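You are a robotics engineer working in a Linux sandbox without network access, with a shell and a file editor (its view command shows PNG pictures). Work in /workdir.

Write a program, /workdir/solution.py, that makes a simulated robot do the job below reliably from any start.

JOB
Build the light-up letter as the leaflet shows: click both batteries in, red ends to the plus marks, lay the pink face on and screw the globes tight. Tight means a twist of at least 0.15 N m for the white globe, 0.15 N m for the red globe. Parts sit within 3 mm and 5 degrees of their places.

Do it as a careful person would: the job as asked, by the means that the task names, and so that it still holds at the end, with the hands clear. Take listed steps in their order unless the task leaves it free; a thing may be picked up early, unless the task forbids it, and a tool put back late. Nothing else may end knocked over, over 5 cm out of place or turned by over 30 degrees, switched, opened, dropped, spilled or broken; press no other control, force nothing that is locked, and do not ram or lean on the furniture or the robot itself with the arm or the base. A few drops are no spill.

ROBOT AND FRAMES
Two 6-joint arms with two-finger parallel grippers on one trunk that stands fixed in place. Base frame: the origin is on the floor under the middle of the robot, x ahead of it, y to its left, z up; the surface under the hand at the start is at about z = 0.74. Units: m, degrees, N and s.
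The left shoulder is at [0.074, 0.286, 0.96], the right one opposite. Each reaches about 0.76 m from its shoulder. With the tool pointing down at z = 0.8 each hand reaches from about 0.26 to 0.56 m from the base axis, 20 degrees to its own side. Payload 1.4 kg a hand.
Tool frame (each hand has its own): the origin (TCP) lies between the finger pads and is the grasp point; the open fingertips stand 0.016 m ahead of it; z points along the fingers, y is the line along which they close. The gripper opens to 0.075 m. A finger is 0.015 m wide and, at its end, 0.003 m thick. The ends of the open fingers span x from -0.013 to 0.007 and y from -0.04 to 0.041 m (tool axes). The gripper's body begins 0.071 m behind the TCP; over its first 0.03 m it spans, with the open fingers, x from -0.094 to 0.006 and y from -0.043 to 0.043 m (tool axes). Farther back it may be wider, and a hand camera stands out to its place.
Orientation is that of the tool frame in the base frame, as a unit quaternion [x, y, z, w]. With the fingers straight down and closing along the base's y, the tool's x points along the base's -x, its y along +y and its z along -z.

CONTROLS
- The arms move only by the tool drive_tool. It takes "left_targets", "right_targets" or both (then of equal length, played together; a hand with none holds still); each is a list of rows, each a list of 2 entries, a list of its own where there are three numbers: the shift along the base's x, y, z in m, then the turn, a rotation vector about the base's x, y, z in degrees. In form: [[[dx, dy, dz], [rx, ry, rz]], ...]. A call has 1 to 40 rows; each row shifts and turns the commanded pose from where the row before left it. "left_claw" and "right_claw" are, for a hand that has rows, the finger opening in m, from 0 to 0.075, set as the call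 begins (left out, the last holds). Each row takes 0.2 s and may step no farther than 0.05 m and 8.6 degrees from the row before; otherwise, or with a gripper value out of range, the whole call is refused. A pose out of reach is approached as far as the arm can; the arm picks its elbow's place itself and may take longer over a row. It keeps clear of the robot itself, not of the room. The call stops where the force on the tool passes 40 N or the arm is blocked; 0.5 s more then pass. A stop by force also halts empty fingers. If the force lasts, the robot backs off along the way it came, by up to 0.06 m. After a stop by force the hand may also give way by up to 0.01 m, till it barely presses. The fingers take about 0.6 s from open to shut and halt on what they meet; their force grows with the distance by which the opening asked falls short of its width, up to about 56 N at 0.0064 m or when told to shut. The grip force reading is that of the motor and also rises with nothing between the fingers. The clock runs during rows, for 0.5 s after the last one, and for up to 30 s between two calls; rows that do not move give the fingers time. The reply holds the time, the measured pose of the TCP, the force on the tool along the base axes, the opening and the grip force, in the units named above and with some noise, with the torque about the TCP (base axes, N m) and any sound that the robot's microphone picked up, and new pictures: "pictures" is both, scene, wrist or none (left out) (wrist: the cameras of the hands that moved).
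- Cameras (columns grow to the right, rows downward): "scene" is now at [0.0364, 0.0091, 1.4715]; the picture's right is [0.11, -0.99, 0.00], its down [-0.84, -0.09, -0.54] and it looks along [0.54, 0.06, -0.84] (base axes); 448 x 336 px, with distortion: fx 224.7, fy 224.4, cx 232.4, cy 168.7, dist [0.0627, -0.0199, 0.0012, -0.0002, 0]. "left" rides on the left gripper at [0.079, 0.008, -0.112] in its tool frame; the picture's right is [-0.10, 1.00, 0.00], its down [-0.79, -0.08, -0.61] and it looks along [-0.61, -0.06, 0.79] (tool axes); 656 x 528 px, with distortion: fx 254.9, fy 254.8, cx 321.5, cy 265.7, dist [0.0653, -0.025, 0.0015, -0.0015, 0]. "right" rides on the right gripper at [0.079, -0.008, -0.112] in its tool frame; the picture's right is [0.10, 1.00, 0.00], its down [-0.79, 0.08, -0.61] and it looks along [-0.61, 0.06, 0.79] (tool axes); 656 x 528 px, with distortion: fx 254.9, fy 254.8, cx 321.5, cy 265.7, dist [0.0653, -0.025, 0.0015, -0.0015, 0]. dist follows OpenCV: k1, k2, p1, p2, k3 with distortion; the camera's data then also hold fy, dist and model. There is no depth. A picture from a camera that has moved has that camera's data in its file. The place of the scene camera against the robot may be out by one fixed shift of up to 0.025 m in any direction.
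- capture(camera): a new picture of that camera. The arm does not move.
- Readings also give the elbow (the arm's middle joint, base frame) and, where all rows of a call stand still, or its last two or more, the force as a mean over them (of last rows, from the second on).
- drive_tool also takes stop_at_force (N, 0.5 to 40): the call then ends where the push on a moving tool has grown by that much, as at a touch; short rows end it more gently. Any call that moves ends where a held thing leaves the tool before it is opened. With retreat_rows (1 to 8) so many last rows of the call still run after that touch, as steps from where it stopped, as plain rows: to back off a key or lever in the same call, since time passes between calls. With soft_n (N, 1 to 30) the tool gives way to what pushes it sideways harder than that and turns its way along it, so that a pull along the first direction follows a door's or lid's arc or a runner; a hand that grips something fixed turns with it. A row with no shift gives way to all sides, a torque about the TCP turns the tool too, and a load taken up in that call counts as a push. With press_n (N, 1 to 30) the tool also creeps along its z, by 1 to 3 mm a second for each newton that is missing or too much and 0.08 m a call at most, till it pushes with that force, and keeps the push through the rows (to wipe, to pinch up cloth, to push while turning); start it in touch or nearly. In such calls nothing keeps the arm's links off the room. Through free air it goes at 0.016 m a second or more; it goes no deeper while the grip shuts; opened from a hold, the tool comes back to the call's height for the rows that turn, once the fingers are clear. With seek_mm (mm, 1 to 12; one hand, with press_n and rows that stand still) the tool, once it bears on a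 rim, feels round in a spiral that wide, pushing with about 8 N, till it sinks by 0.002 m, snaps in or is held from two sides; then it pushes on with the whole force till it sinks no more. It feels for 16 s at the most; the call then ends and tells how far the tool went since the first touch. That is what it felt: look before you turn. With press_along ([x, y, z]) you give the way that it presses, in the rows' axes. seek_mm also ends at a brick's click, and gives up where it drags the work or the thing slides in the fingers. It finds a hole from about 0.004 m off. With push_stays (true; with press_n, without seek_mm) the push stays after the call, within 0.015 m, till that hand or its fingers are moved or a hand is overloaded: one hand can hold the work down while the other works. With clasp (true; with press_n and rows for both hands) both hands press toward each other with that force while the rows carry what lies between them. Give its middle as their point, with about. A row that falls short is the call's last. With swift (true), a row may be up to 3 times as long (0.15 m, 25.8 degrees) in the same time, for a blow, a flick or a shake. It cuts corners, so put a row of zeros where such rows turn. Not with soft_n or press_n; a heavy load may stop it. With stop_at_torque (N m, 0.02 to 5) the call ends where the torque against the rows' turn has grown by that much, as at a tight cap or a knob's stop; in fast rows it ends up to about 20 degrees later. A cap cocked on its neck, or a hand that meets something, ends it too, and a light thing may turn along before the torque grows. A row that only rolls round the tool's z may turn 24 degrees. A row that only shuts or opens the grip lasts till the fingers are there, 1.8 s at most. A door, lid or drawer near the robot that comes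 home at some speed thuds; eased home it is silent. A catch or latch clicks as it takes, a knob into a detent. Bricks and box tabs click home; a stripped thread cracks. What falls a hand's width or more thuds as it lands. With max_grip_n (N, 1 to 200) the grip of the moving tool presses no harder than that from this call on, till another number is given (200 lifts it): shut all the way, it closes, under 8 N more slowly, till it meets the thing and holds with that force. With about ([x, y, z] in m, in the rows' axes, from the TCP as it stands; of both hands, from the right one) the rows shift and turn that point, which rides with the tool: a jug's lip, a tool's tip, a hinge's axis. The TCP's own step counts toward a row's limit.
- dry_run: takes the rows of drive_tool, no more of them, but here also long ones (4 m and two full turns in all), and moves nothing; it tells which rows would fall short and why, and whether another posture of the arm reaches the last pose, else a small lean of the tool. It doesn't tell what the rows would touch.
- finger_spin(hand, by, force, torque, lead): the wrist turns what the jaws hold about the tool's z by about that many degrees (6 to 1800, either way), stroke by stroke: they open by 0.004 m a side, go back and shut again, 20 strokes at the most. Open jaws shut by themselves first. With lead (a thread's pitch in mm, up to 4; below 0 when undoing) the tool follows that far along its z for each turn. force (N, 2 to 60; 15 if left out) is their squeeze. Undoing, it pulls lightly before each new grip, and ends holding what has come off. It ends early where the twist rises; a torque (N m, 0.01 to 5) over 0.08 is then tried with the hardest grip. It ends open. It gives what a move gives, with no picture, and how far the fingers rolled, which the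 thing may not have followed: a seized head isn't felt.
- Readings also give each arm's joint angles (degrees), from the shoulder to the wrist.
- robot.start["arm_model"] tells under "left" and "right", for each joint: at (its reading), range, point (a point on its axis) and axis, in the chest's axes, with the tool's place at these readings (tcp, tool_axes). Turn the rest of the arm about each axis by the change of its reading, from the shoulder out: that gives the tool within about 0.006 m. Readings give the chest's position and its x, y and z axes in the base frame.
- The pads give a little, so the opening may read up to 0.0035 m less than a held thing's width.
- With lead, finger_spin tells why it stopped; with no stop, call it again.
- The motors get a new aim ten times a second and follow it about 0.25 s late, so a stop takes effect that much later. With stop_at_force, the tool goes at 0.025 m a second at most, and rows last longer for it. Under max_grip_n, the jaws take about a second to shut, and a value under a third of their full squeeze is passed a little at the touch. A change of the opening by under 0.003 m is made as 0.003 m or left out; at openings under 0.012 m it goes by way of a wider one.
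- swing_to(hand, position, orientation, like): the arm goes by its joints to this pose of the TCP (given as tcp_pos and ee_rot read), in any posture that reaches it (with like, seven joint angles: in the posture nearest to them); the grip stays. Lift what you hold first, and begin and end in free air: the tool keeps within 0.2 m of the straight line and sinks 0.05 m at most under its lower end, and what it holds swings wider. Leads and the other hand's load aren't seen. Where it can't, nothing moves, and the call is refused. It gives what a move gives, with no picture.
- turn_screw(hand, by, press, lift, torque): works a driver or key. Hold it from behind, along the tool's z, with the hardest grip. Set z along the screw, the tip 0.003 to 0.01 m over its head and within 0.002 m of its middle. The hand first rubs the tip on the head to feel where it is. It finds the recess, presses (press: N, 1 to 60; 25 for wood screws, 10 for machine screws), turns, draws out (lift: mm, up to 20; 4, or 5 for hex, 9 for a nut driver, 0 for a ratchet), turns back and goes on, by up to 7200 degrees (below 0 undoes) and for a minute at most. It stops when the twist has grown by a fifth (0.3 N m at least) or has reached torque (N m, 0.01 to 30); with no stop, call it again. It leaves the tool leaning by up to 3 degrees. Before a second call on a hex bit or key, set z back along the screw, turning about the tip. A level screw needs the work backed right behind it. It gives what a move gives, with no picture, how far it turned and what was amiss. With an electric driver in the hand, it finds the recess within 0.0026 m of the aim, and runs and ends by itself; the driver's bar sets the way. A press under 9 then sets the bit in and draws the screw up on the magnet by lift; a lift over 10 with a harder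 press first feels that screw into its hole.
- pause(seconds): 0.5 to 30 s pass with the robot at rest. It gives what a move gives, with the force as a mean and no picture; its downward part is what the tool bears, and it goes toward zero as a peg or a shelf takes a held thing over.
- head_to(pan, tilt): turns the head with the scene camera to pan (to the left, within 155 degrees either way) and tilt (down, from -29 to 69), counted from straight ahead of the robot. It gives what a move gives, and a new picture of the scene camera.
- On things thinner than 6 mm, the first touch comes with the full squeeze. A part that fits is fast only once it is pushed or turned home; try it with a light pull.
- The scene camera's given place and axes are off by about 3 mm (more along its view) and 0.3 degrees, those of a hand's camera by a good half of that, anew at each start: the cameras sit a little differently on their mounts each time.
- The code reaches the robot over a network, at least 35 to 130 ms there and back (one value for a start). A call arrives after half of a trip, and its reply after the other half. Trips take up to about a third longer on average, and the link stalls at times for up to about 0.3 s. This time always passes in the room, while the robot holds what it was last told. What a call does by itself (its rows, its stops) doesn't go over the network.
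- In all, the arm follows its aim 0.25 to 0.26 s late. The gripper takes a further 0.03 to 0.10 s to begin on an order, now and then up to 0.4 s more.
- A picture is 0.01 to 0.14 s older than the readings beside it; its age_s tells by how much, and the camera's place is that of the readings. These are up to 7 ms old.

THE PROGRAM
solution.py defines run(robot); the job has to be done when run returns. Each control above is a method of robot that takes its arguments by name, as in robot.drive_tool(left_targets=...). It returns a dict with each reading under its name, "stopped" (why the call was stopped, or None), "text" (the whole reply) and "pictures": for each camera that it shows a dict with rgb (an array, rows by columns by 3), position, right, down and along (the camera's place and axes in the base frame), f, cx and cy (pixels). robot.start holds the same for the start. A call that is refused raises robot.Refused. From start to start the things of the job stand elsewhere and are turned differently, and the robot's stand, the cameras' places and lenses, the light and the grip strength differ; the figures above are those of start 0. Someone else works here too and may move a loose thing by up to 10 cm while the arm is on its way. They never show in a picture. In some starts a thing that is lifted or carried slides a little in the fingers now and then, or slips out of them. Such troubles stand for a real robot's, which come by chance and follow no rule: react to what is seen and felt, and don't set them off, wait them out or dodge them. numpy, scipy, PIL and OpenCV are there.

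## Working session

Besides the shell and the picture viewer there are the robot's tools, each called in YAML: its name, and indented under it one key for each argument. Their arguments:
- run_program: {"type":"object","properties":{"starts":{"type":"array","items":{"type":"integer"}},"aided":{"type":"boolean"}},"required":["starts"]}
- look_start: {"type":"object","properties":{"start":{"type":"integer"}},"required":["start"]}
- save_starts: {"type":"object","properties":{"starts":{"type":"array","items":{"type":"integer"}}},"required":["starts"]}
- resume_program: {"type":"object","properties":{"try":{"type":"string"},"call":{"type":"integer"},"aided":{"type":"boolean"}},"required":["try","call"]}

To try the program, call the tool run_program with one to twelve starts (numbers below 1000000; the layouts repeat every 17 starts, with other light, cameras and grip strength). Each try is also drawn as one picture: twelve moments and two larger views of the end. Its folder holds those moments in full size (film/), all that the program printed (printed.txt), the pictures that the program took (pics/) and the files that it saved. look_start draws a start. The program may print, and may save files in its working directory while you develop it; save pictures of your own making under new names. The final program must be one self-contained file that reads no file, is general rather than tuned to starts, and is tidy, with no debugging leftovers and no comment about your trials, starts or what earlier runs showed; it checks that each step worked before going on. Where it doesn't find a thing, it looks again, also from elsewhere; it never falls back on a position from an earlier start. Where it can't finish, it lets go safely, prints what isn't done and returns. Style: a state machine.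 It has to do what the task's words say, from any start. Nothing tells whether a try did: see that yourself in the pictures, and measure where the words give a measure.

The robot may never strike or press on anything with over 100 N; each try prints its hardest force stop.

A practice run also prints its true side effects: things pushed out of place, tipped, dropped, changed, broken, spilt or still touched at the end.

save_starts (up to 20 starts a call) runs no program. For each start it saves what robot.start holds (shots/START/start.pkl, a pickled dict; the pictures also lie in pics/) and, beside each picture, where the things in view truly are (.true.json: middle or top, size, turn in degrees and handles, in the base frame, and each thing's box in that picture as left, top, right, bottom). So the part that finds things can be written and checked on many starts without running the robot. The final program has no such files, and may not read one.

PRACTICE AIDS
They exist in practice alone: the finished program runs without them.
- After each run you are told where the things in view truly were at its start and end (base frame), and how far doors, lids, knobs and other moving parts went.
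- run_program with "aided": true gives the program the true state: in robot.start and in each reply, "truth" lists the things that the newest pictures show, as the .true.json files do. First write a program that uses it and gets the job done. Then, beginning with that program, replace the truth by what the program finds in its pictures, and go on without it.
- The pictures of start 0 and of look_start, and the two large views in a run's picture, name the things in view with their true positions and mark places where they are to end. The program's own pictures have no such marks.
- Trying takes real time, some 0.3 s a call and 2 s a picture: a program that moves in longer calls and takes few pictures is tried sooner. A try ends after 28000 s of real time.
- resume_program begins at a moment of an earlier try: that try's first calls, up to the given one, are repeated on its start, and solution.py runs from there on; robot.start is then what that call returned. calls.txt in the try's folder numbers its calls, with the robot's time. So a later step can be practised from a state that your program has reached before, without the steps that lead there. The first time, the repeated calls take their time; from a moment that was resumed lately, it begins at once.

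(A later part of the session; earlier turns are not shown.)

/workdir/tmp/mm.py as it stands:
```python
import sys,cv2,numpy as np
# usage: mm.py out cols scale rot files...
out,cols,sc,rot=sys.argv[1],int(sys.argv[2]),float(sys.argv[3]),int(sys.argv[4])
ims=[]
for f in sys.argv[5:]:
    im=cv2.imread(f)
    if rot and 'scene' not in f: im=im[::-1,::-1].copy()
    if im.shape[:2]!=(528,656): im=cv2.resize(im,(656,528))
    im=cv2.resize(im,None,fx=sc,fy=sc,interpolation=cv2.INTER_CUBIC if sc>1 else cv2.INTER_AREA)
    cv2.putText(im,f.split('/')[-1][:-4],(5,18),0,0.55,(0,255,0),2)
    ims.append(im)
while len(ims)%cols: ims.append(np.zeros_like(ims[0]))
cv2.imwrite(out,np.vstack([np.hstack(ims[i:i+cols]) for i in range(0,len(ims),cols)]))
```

View /workdir/tmp/a.png

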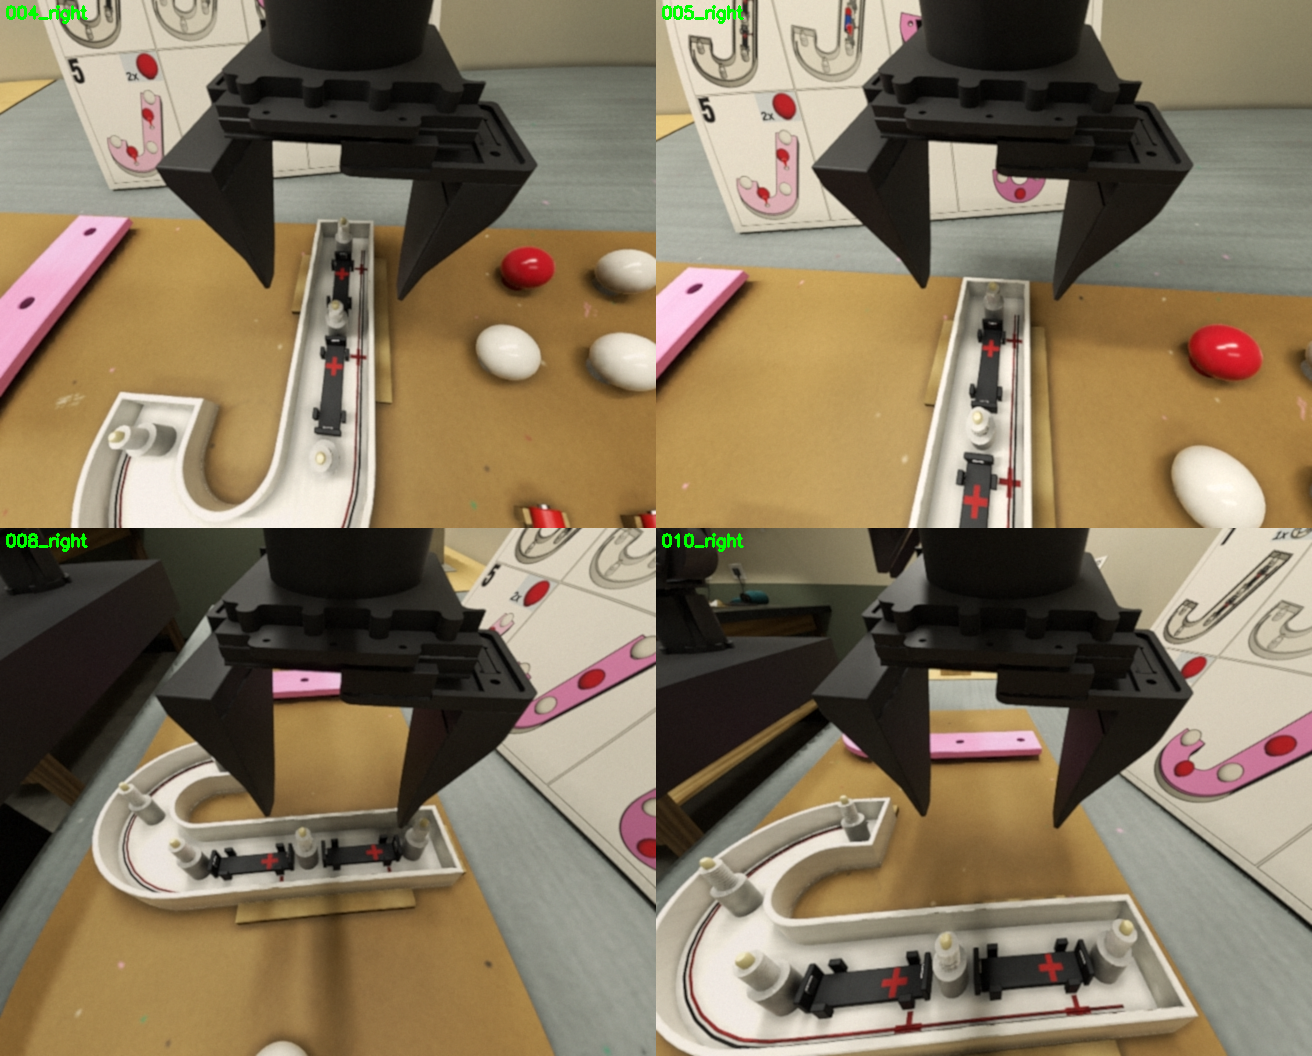

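View /workdir/tmp/b.png

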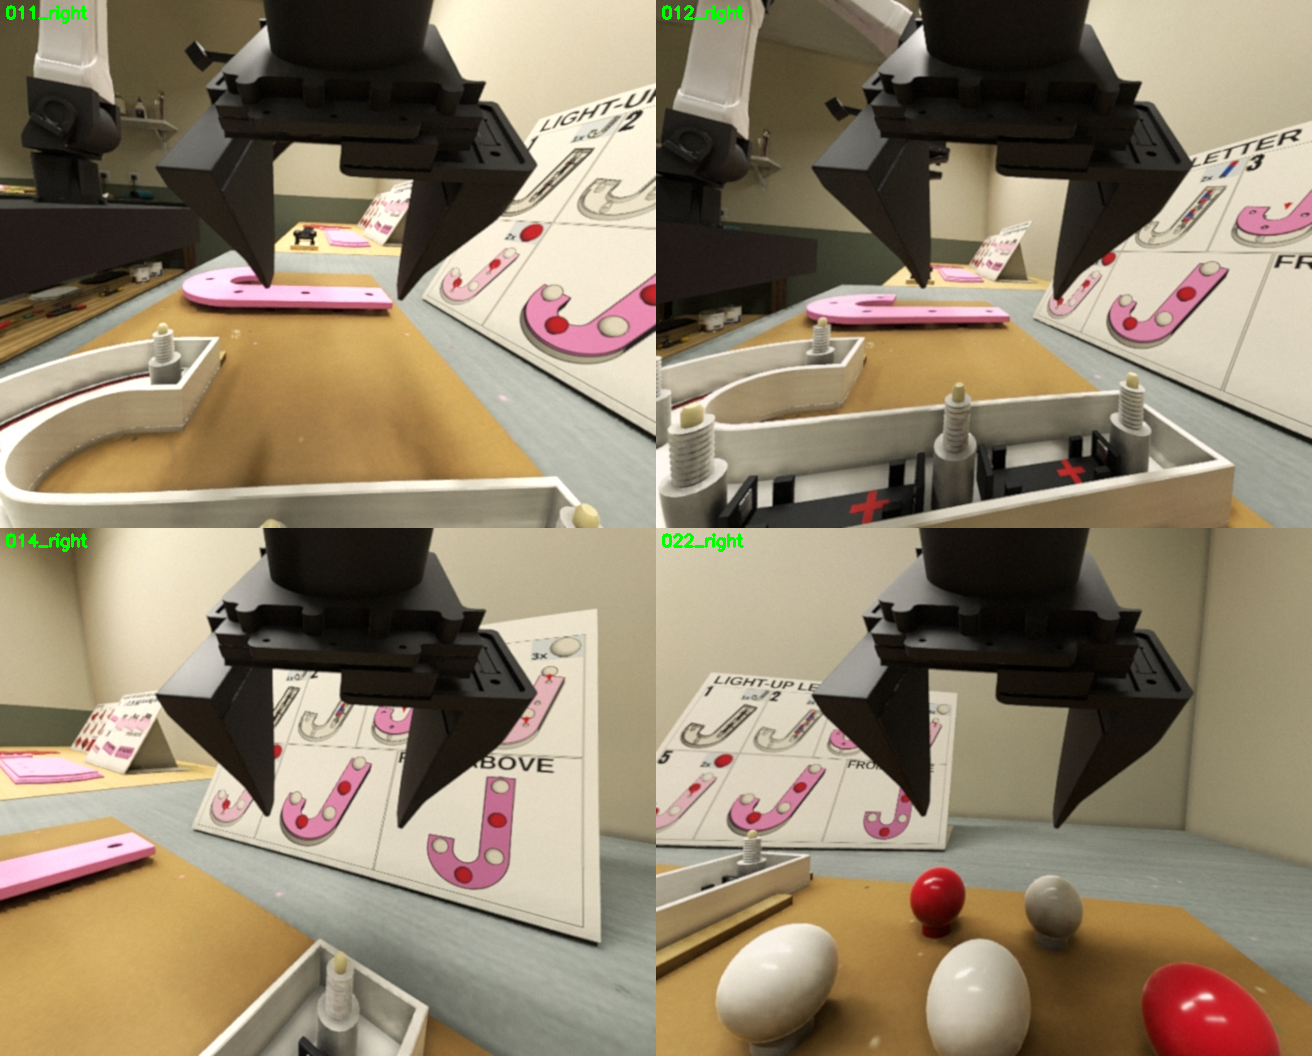

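```bash
cd /workdir; cat > tmp/crop.py <<'E'
import sys,cv2,numpy as np
# crop.py out cols scale  file:x0:y0:w:h ... (coords in the 180-turned picture)
out,cols,sc=sys.argv[1],int(sys.argv[2]),float(sys.argv[3]); ims=[]
for a in sys.argv[4:]:
    f,x,y,w,h=a.split(':'); x,y,w,h=map(int,(x,y,w,h))
    im=cv2.imread(f)
    if 'scene' not in f and 'film' not in f: im=im[::-1,::-1]
    c=np.zeros((h,w,3),np.uint8); s=im[y:y+h,x:x+w]; c[:s.shape[0],:s.shape[1]]=s
    c=cv2.resize(c,None,fx=sc,fy=sc,interpolation=cv2.INTER_CUBIC)
    cv2.putText(c,f.split('/')[-1][:-4],(5,18),0,0.5,(0,255,0),1); ims.append(c)
while len(ims)%cols: ims.append(np.zeros_like(ims[0]))
cv2.imwrite(out,np.vstack([np.hstack(ims[i:i+cols]) for i in range(0,len(ims),cols)]))
E
P=runs/004_start11/pics; python3 tmp/crop.py tmp/a.png 2 3 $P/010_right.png:120:390:210:138 $P/012_right.png:270:360:210:138 $P/005_right.png:230:300:210:138 $P/025_right.png:200:330:210:138 $P/031_left.png:220:330:210:138 $P/036_left.png:220:330:210:138
python3 tmp/mm.py tmp/b.png 4 0.5 1 $(for s in 0 1 2 3 4 5 6 7 8 9 10 11 12 13 14 15; do echo shots/$s/pics/000_left.png; done)
```

```text
(no output)
```

View /workdir/tmp/a.png

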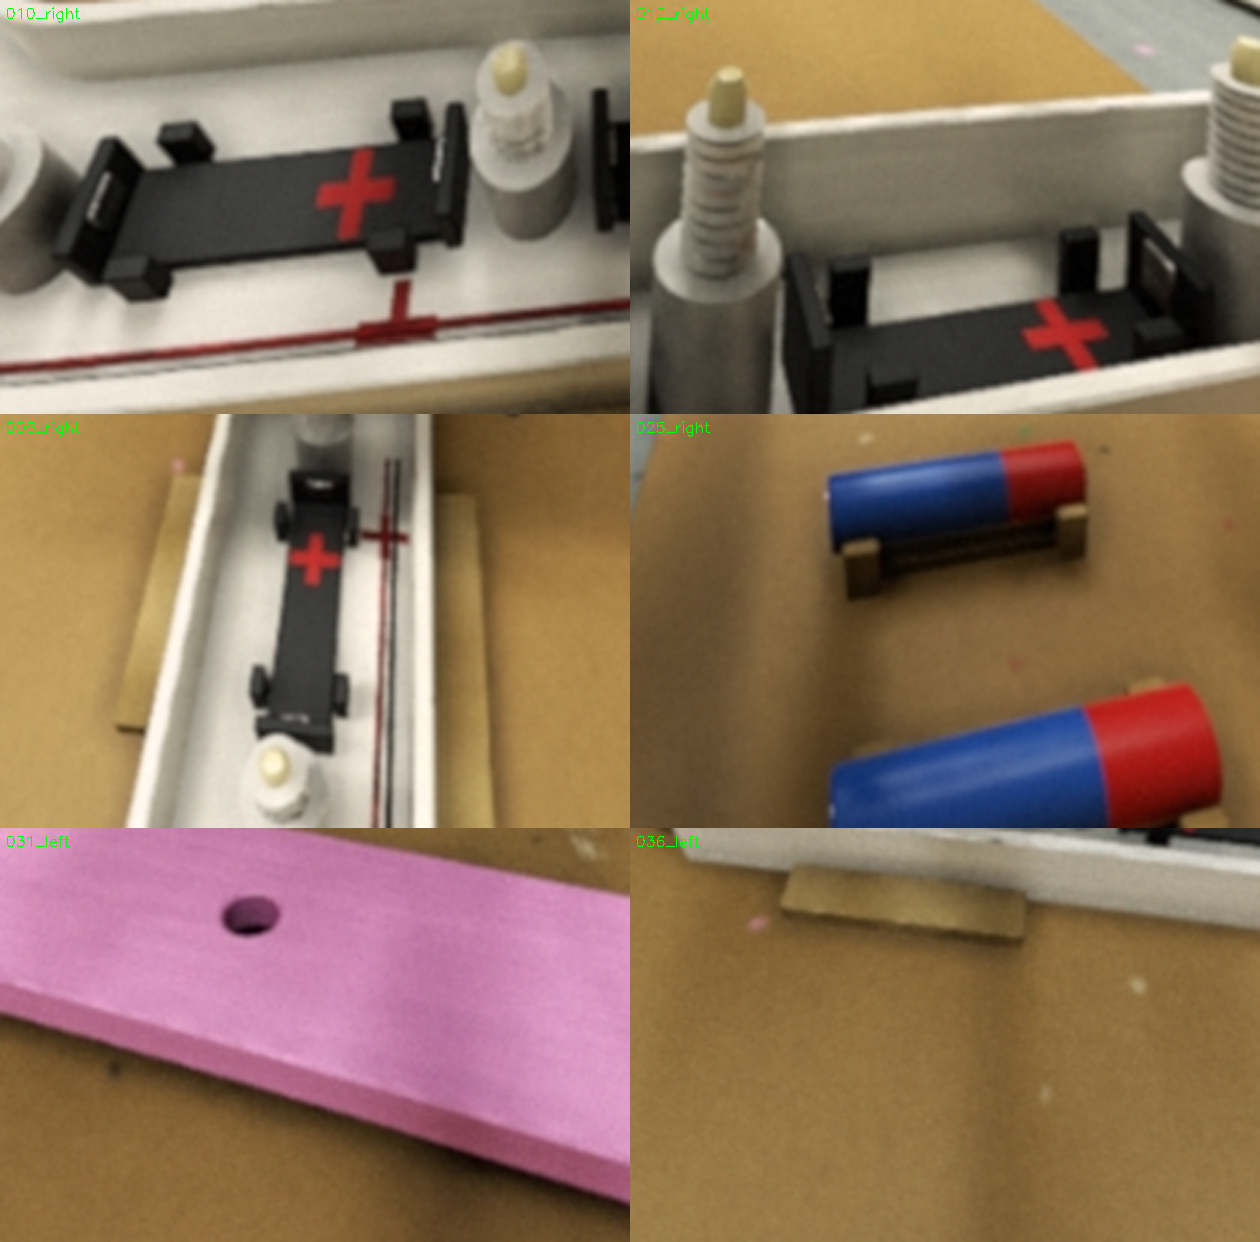

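View /workdir/tmp/b.png

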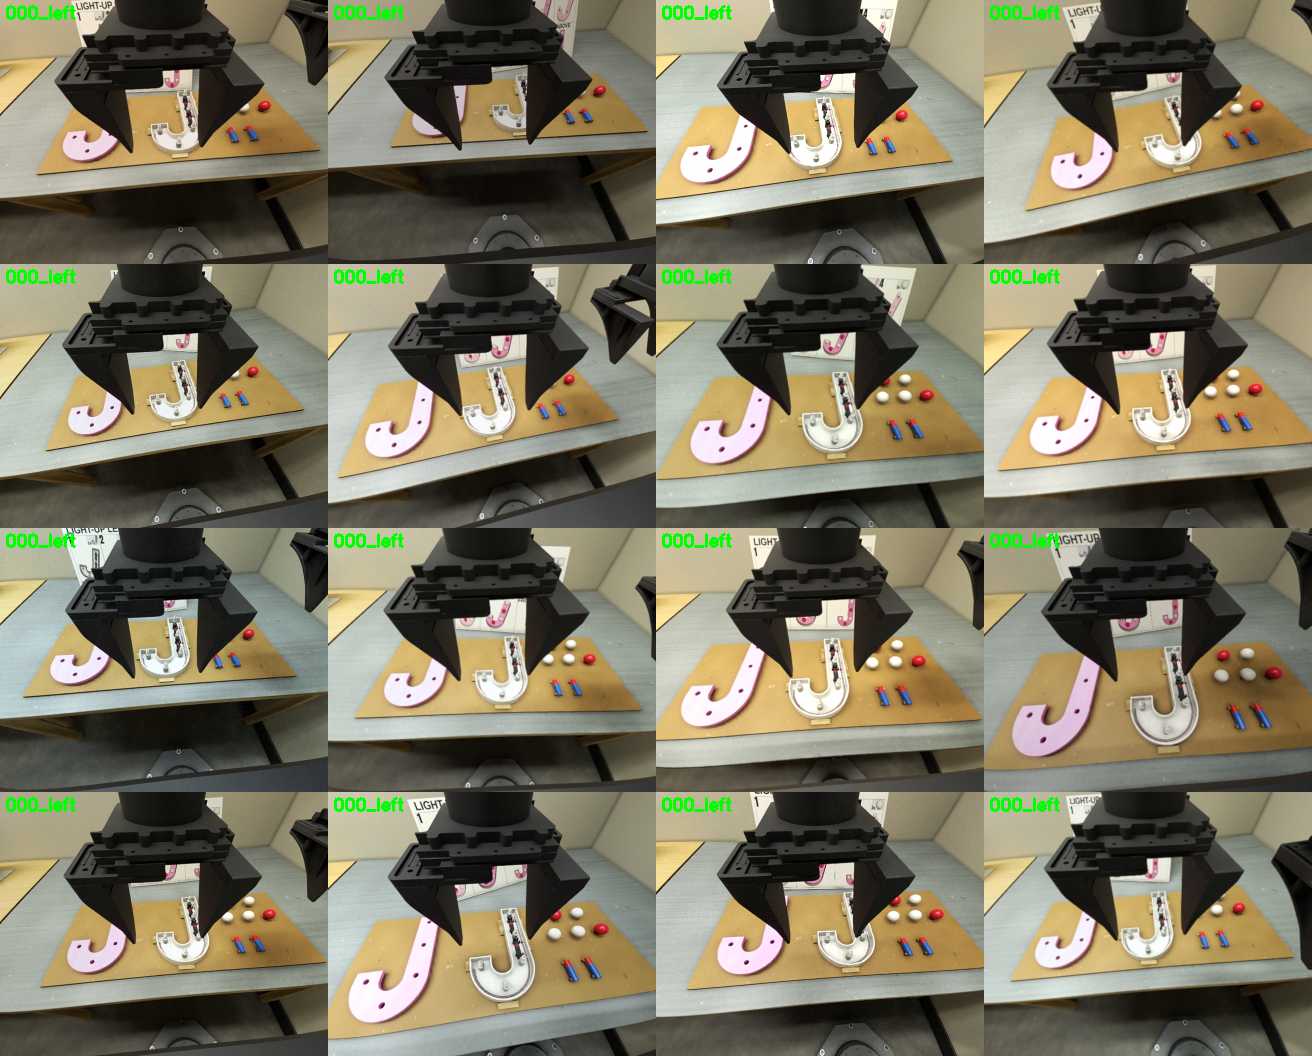

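```bash
cd /workdir; cat > tmp/vis0.py <<'E'
import numpy as np, cv2, pickle
from scipy.spatial.transform import Rotation as Rot
np.set_printoptions(precision=4,suppress=True,linewidth=200)
class Cam:
    def __init__(s,pic,origin=(0,0,0)):
        s.rgb=pic['rgb']; s.p=np.array(pic['position'])-origin
        s.R=Rot.from_matrix(np.column_stack([pic['right'],pic['down'],pic['along']])).as_matrix()
        s.f=np.array([pic['f'],pic.get('fy',pic['f'])]); s.c=np.array([pic['cx'],pic['cy']]); s.d=np.array(pic.get('dist',np.zeros(5)))
        s.K=np.array([[s.f[0],0,s.c[0]],[0,s.f[1],s.c[1]],[0,0,1]])
    def proj(s,P,R=None,p=None):
        X=(np.asarray(P)-(s.p if p is None else p))@(s.R if R is None else R)
        z=np.maximum(X[...,2],1e-3); x=X[...,0]/z;y=X[...,1]/z; r2=np.minimum(x*x+y*y,3.5); k1,k2,p1,p2,k3=s.d
        g=1+r2*(k1+r2*(k2+r2*k3))
        return np.stack([x*g+2*p1*x*y+p2*(r2+2*x*x),y*g+p1*(r2+2*y*y)+2*p2*x*y],-1)*s.f+s.c
    def ray(s,uv):
        n=cv2.undistortPointsIter(np.array(uv,float).reshape(-1,1,2),s.K,s.d,None,None,(3,30,1e-8)).reshape(-1,2)
        v=np.c_[n,np.ones(len(n))]@s.R.T
        return v/np.linalg.norm(v,axis=1)[:,None]
    def hit(s,uv,z):
        v=s.ray(uv); return s.p+v*((z-s.p[2])/v[:,2])[:,None]
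E
cat > tmp/t1.py <<'E'
import sys; sys.path.insert(0,'tmp')
from vis0 import *
for s in range(17):
    d=pickle.load(open(f'shots/{s}/start.pkl','rb'))
    for h in ('left','right'):
        c=Cam(d['pictures'][h]); R=Rot.from_quat(d[h+'_ee_rot']).as_matrix()
        print(s,h,R.T@(c.p-d[h+'_tcp_pos']),R.T@c.R[:,2],R.T@c.R[:,0],c.f,c.c,c.d)
E
python3 tmp/t1.py | head -12
cat > tmp/grid.py <<'E'
import sys,cv2,numpy as np
f,x,y,w,h,sc=sys.argv[2],*map(int,sys.argv[3:8])
im=cv2.imread(f)[y:y+h,x:x+w]; im=cv2.resize(im,None,fx=sc,fy=sc,interpolation=cv2.INTER_CUBIC)
cv2.imwrite(sys.argv[1],im)
E
cat > tmp/t2.py <<'E'
import sys; sys.path.insert(0,'tmp')
from vis0 import *
L=pickle.load(open('runs/004_start11/log.pkl','rb'))
def J(w,Ro,xh,xt,z,n=24):
    xc=-0.131+0.079; a=np.linspace(-np.pi/2,-3*np.pi/2,n)
    o=np.c_[xc+Ro*np.cos(a),Ro*np.sin(a)]; i=np.c_[xc+(Ro-w)*np.cos(a),(Ro-w)*np.sin(a)][::-1]
    P=np.vstack([[[xt,-Ro]],o,[[xh,Ro],[xh,Ro-w]],i,[[xt,-Ro+w]],[[xt,-Ro]]])
    P=np.vstack([np.linspace(P[k],P[k+1],6) for k in range(len(P)-1)])
    return np.c_[P,np.full(len(P),z)]
ims=[]
for k in [2,5,6,20,24,27]:
    r=L[k]; c=Cam(r['pictures'][r['hand']],np.array([0.346,0.01,0])); im=c.rgb.copy()
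    for P,col in((J(.05,.079,-.022,.131,.775),(0,255,0)),(J(.05,.079,-.022,.131,.749),(0,0,255)),(J(.05,.079,-.022,.131,.768)+[0,.255,0],(0,255,255))):
        cv2.polylines(im,[(c.proj(P)*16).astype(np.int32)],False,col,1,cv2.LINE_AA,4)
    for t in r['truth'] if isinstance(r['truth'],list) else []:
        u=c.proj(np.array(t['centre'])-[0.346,0.01,0]); cv2.circle(im,tuple(u.astype(int)),3,(0,255,0),-1)
    ims.append(im[::-1,::-1,::-1])
cv2.imwrite('tmp/a.png',np.vstack([np.hstack(ims[i:i+2]) for i in (0,2,4)]))
print(L[2]['truth'])
E
python3 tmp/t2.py
```

```text
0 left [ 0.0795  0.0077 -0.113 ] [-0.6095 -0.0596  0.7905] [-0.0978  0.9952 -0.0003] [254.9 254.8] [321.5 265.7] [ 0.0653 -0.025   0.0015 -0.0015  0.    ]
0 right [ 0.0789 -0.0082 -0.1126] [-0.608   0.0588  0.7918] [0.0969 0.9953 0.0006] [254.9 254.8] [321.5 265.7] [ 0.0653 -0.025   0.0015 -0.0015  0.    ]
1 left [ 0.0796  0.0075 -0.1127] [-0.6093 -0.0585  0.7908] [-0.0964  0.9953 -0.0006] [254.9 254.8] [321.5 265.7] [ 0.0653 -0.025   0.0015 -0.0015  0.    ]
1 right [ 0.0786 -0.0079 -0.1125] [-0.6097  0.0604  0.7903] [ 0.0974  0.9952 -0.001 ] [254.9 254.8] [321.5 265.7] [ 0.0653 -0.025   0.0015 -0.0015  0.    ]
2 left [ 0.0787  0.0078 -0.1127] [-0.6079 -0.0618  0.7916] [-0.0994  0.995   0.0013] [254.9 254.8] [321.5 265.7] [ 0.0653 -0.025   0.0015 -0.0015  0.    ]
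2 right [ 0.0786 -0.007  -0.1125] [-0.6083  0.0587  0.7915] [0.0971 0.9953 0.0009] [254.9 254.8] [321.5 265.7] [ 0.0653 -0.025   0.0015 -0.0015  0.    ]
3 left [ 0.079   0.008  -0.1129] [-0.6092 -0.0591  0.7908] [-0.097   0.9953 -0.0003] [254.9 254.8] [321.5 265.7] [ 0.0653 -0.025   0.0015 -0.0015  0.    ]
3 right [ 0.0793 -0.0081 -0.1122] [-0.6092  0.0607  0.7907] [ 0.0989  0.9951 -0.0002] [254.9 254.8] [321.5 265.7] [ 0.0653 -0.025   0.0015 -0.0015  0.    ]
4 left [ 0.0792  0.0071 -0.1124] [-0.6102 -0.0596  0.79  ] [-0.0988  0.9951 -0.0012] [254.9 254.8] [321.5 265.7] [ 0.0653 -0.025   0.0015 -0.0015  0.    ]
4 right [ 0.0787 -0.0075 -0.1125] [-0.6091  0.0599  0.7908] [ 0.0975  0.9952 -0.0003] [254.9 254.8] [321.5 265.7] [ 0.0653 -0.025   0.0015 -0.0015  0.    ]
5 left [ 0.0788  0.007  -0.1128] [-0.6066 -0.0565  0.793 ] [-0.0961  0.9954 -0.0026] [254.9 254.8] [321.5 265.7] [ 0.0653 -0.025   0.0015 -0.0015  0.    ]
5 right [ 0.0785 -0.0075 -0.1126] [-0.607   0.0616  0.7923] [ 0.0982  0.9952 -0.0022] [254.9 254.8] [321.5 265.7] [ 0.0653 -0.025   0.0015 -0.0015  0.    ]
[{'name': 'marquee letter face', 'centre': [0.346, 0.265, 0.763], 'size': [0.262, 0.158, 0.009], 'yaw': 0.0, 'tilt': 0, 'foot_top_z': [0.759, 0.768]}, {'name': 'battery', 'centre': [0.262, -0.155, 0.76], 'size': [0.05, 0.014, 0.014], 'yaw': 0.0, 'tilt': 0, 'foot_top_z': [0.753, 0.767]}, {'name': 'battery', 'centre': [0.262, -0.21, 0.76], 'size': [0.05, 0.014, 0.014], 'yaw': 0.0, 'tilt': 0, 'foot_top_z': [0.753, 0.767]}, {'name': 'white globe', 'centre': [0.362, -0.155, 0.768], 'size': [0.034, 0.033, 0.037], 'yaw': -90.0, 'tilt': 0, 'foot_top_z': [0.749, 0.786]}, {'name': 'red globe', 'centre': [0.362, -0.295, 0.768], 'size': [0.034, 0.033, 0.037], 'yaw': -90.0, 'tilt': 0, 'foot_top_z': [0.749, 0.786]}, {'name':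 'white globe', 'centre': [0.362, -0.225, 0.768], 'size': [0.034, 0.033, 0.037], 'yaw': -90.0, 'tilt': 0, 'foot_top_z': [0.749, 0.786]}, {'name': 'red globe', 'centre': [0.432, -0.19, 0.768], 'size': [0.034, 0.033, 0.037], 'yaw': -90.0, 'tilt': 0, 'foot_top_z': [0.749, 0.786]}, {'name': 'white globe', 'centre': [0.432, -0.26, 0.768], 'size': [0.034, 0.033, 0.037], 'yaw': -90.0, 'tilt': 0, 'foot_top_z': [0.749, 0.786]}, {'name': 'marquee letter shell', 'centre': [0.346, 0.01, 0.773], 'size': [0.262, 0.158, 0.049], 'yaw': 0.0, 'tilt': 0, 'foot_top_z': [0.749, 0.798]}, {'name': 'marquee letter work board', 'centre': [0.347, 0.01, 0.75], 'size': [0.76, 0.3, 0.02], 'yaw': -90.0, 'tilt': 0, 'foot_top_z': [0.74, 0.76]}, {'name': 'marquee letter leaflet', 'centre': [0.679, 0.08, 0.873], 'size': [0.42, 0.193, 0.265], 'yaw': -80.0, 'tilt': 0, 'foot_top_z': [0.74, 1.005]}, {'name': 'lanyard peg', 'centre': [0.33, 0.727, 0.772], 'size': [0.026, 0.026, 0.05], 'yaw': -90.0, 'tilt': 0, 'foot_top_z': [0.747, 0.797]}, {'name': 'lanyard peg', 'centre': [0.38, 0.727, 0.772], 'size': [0.026, 0.026, 0.05], 'yaw': -90.0, 'tilt': 0, 'foot_top_z': [0.747, 0.797]}]
```

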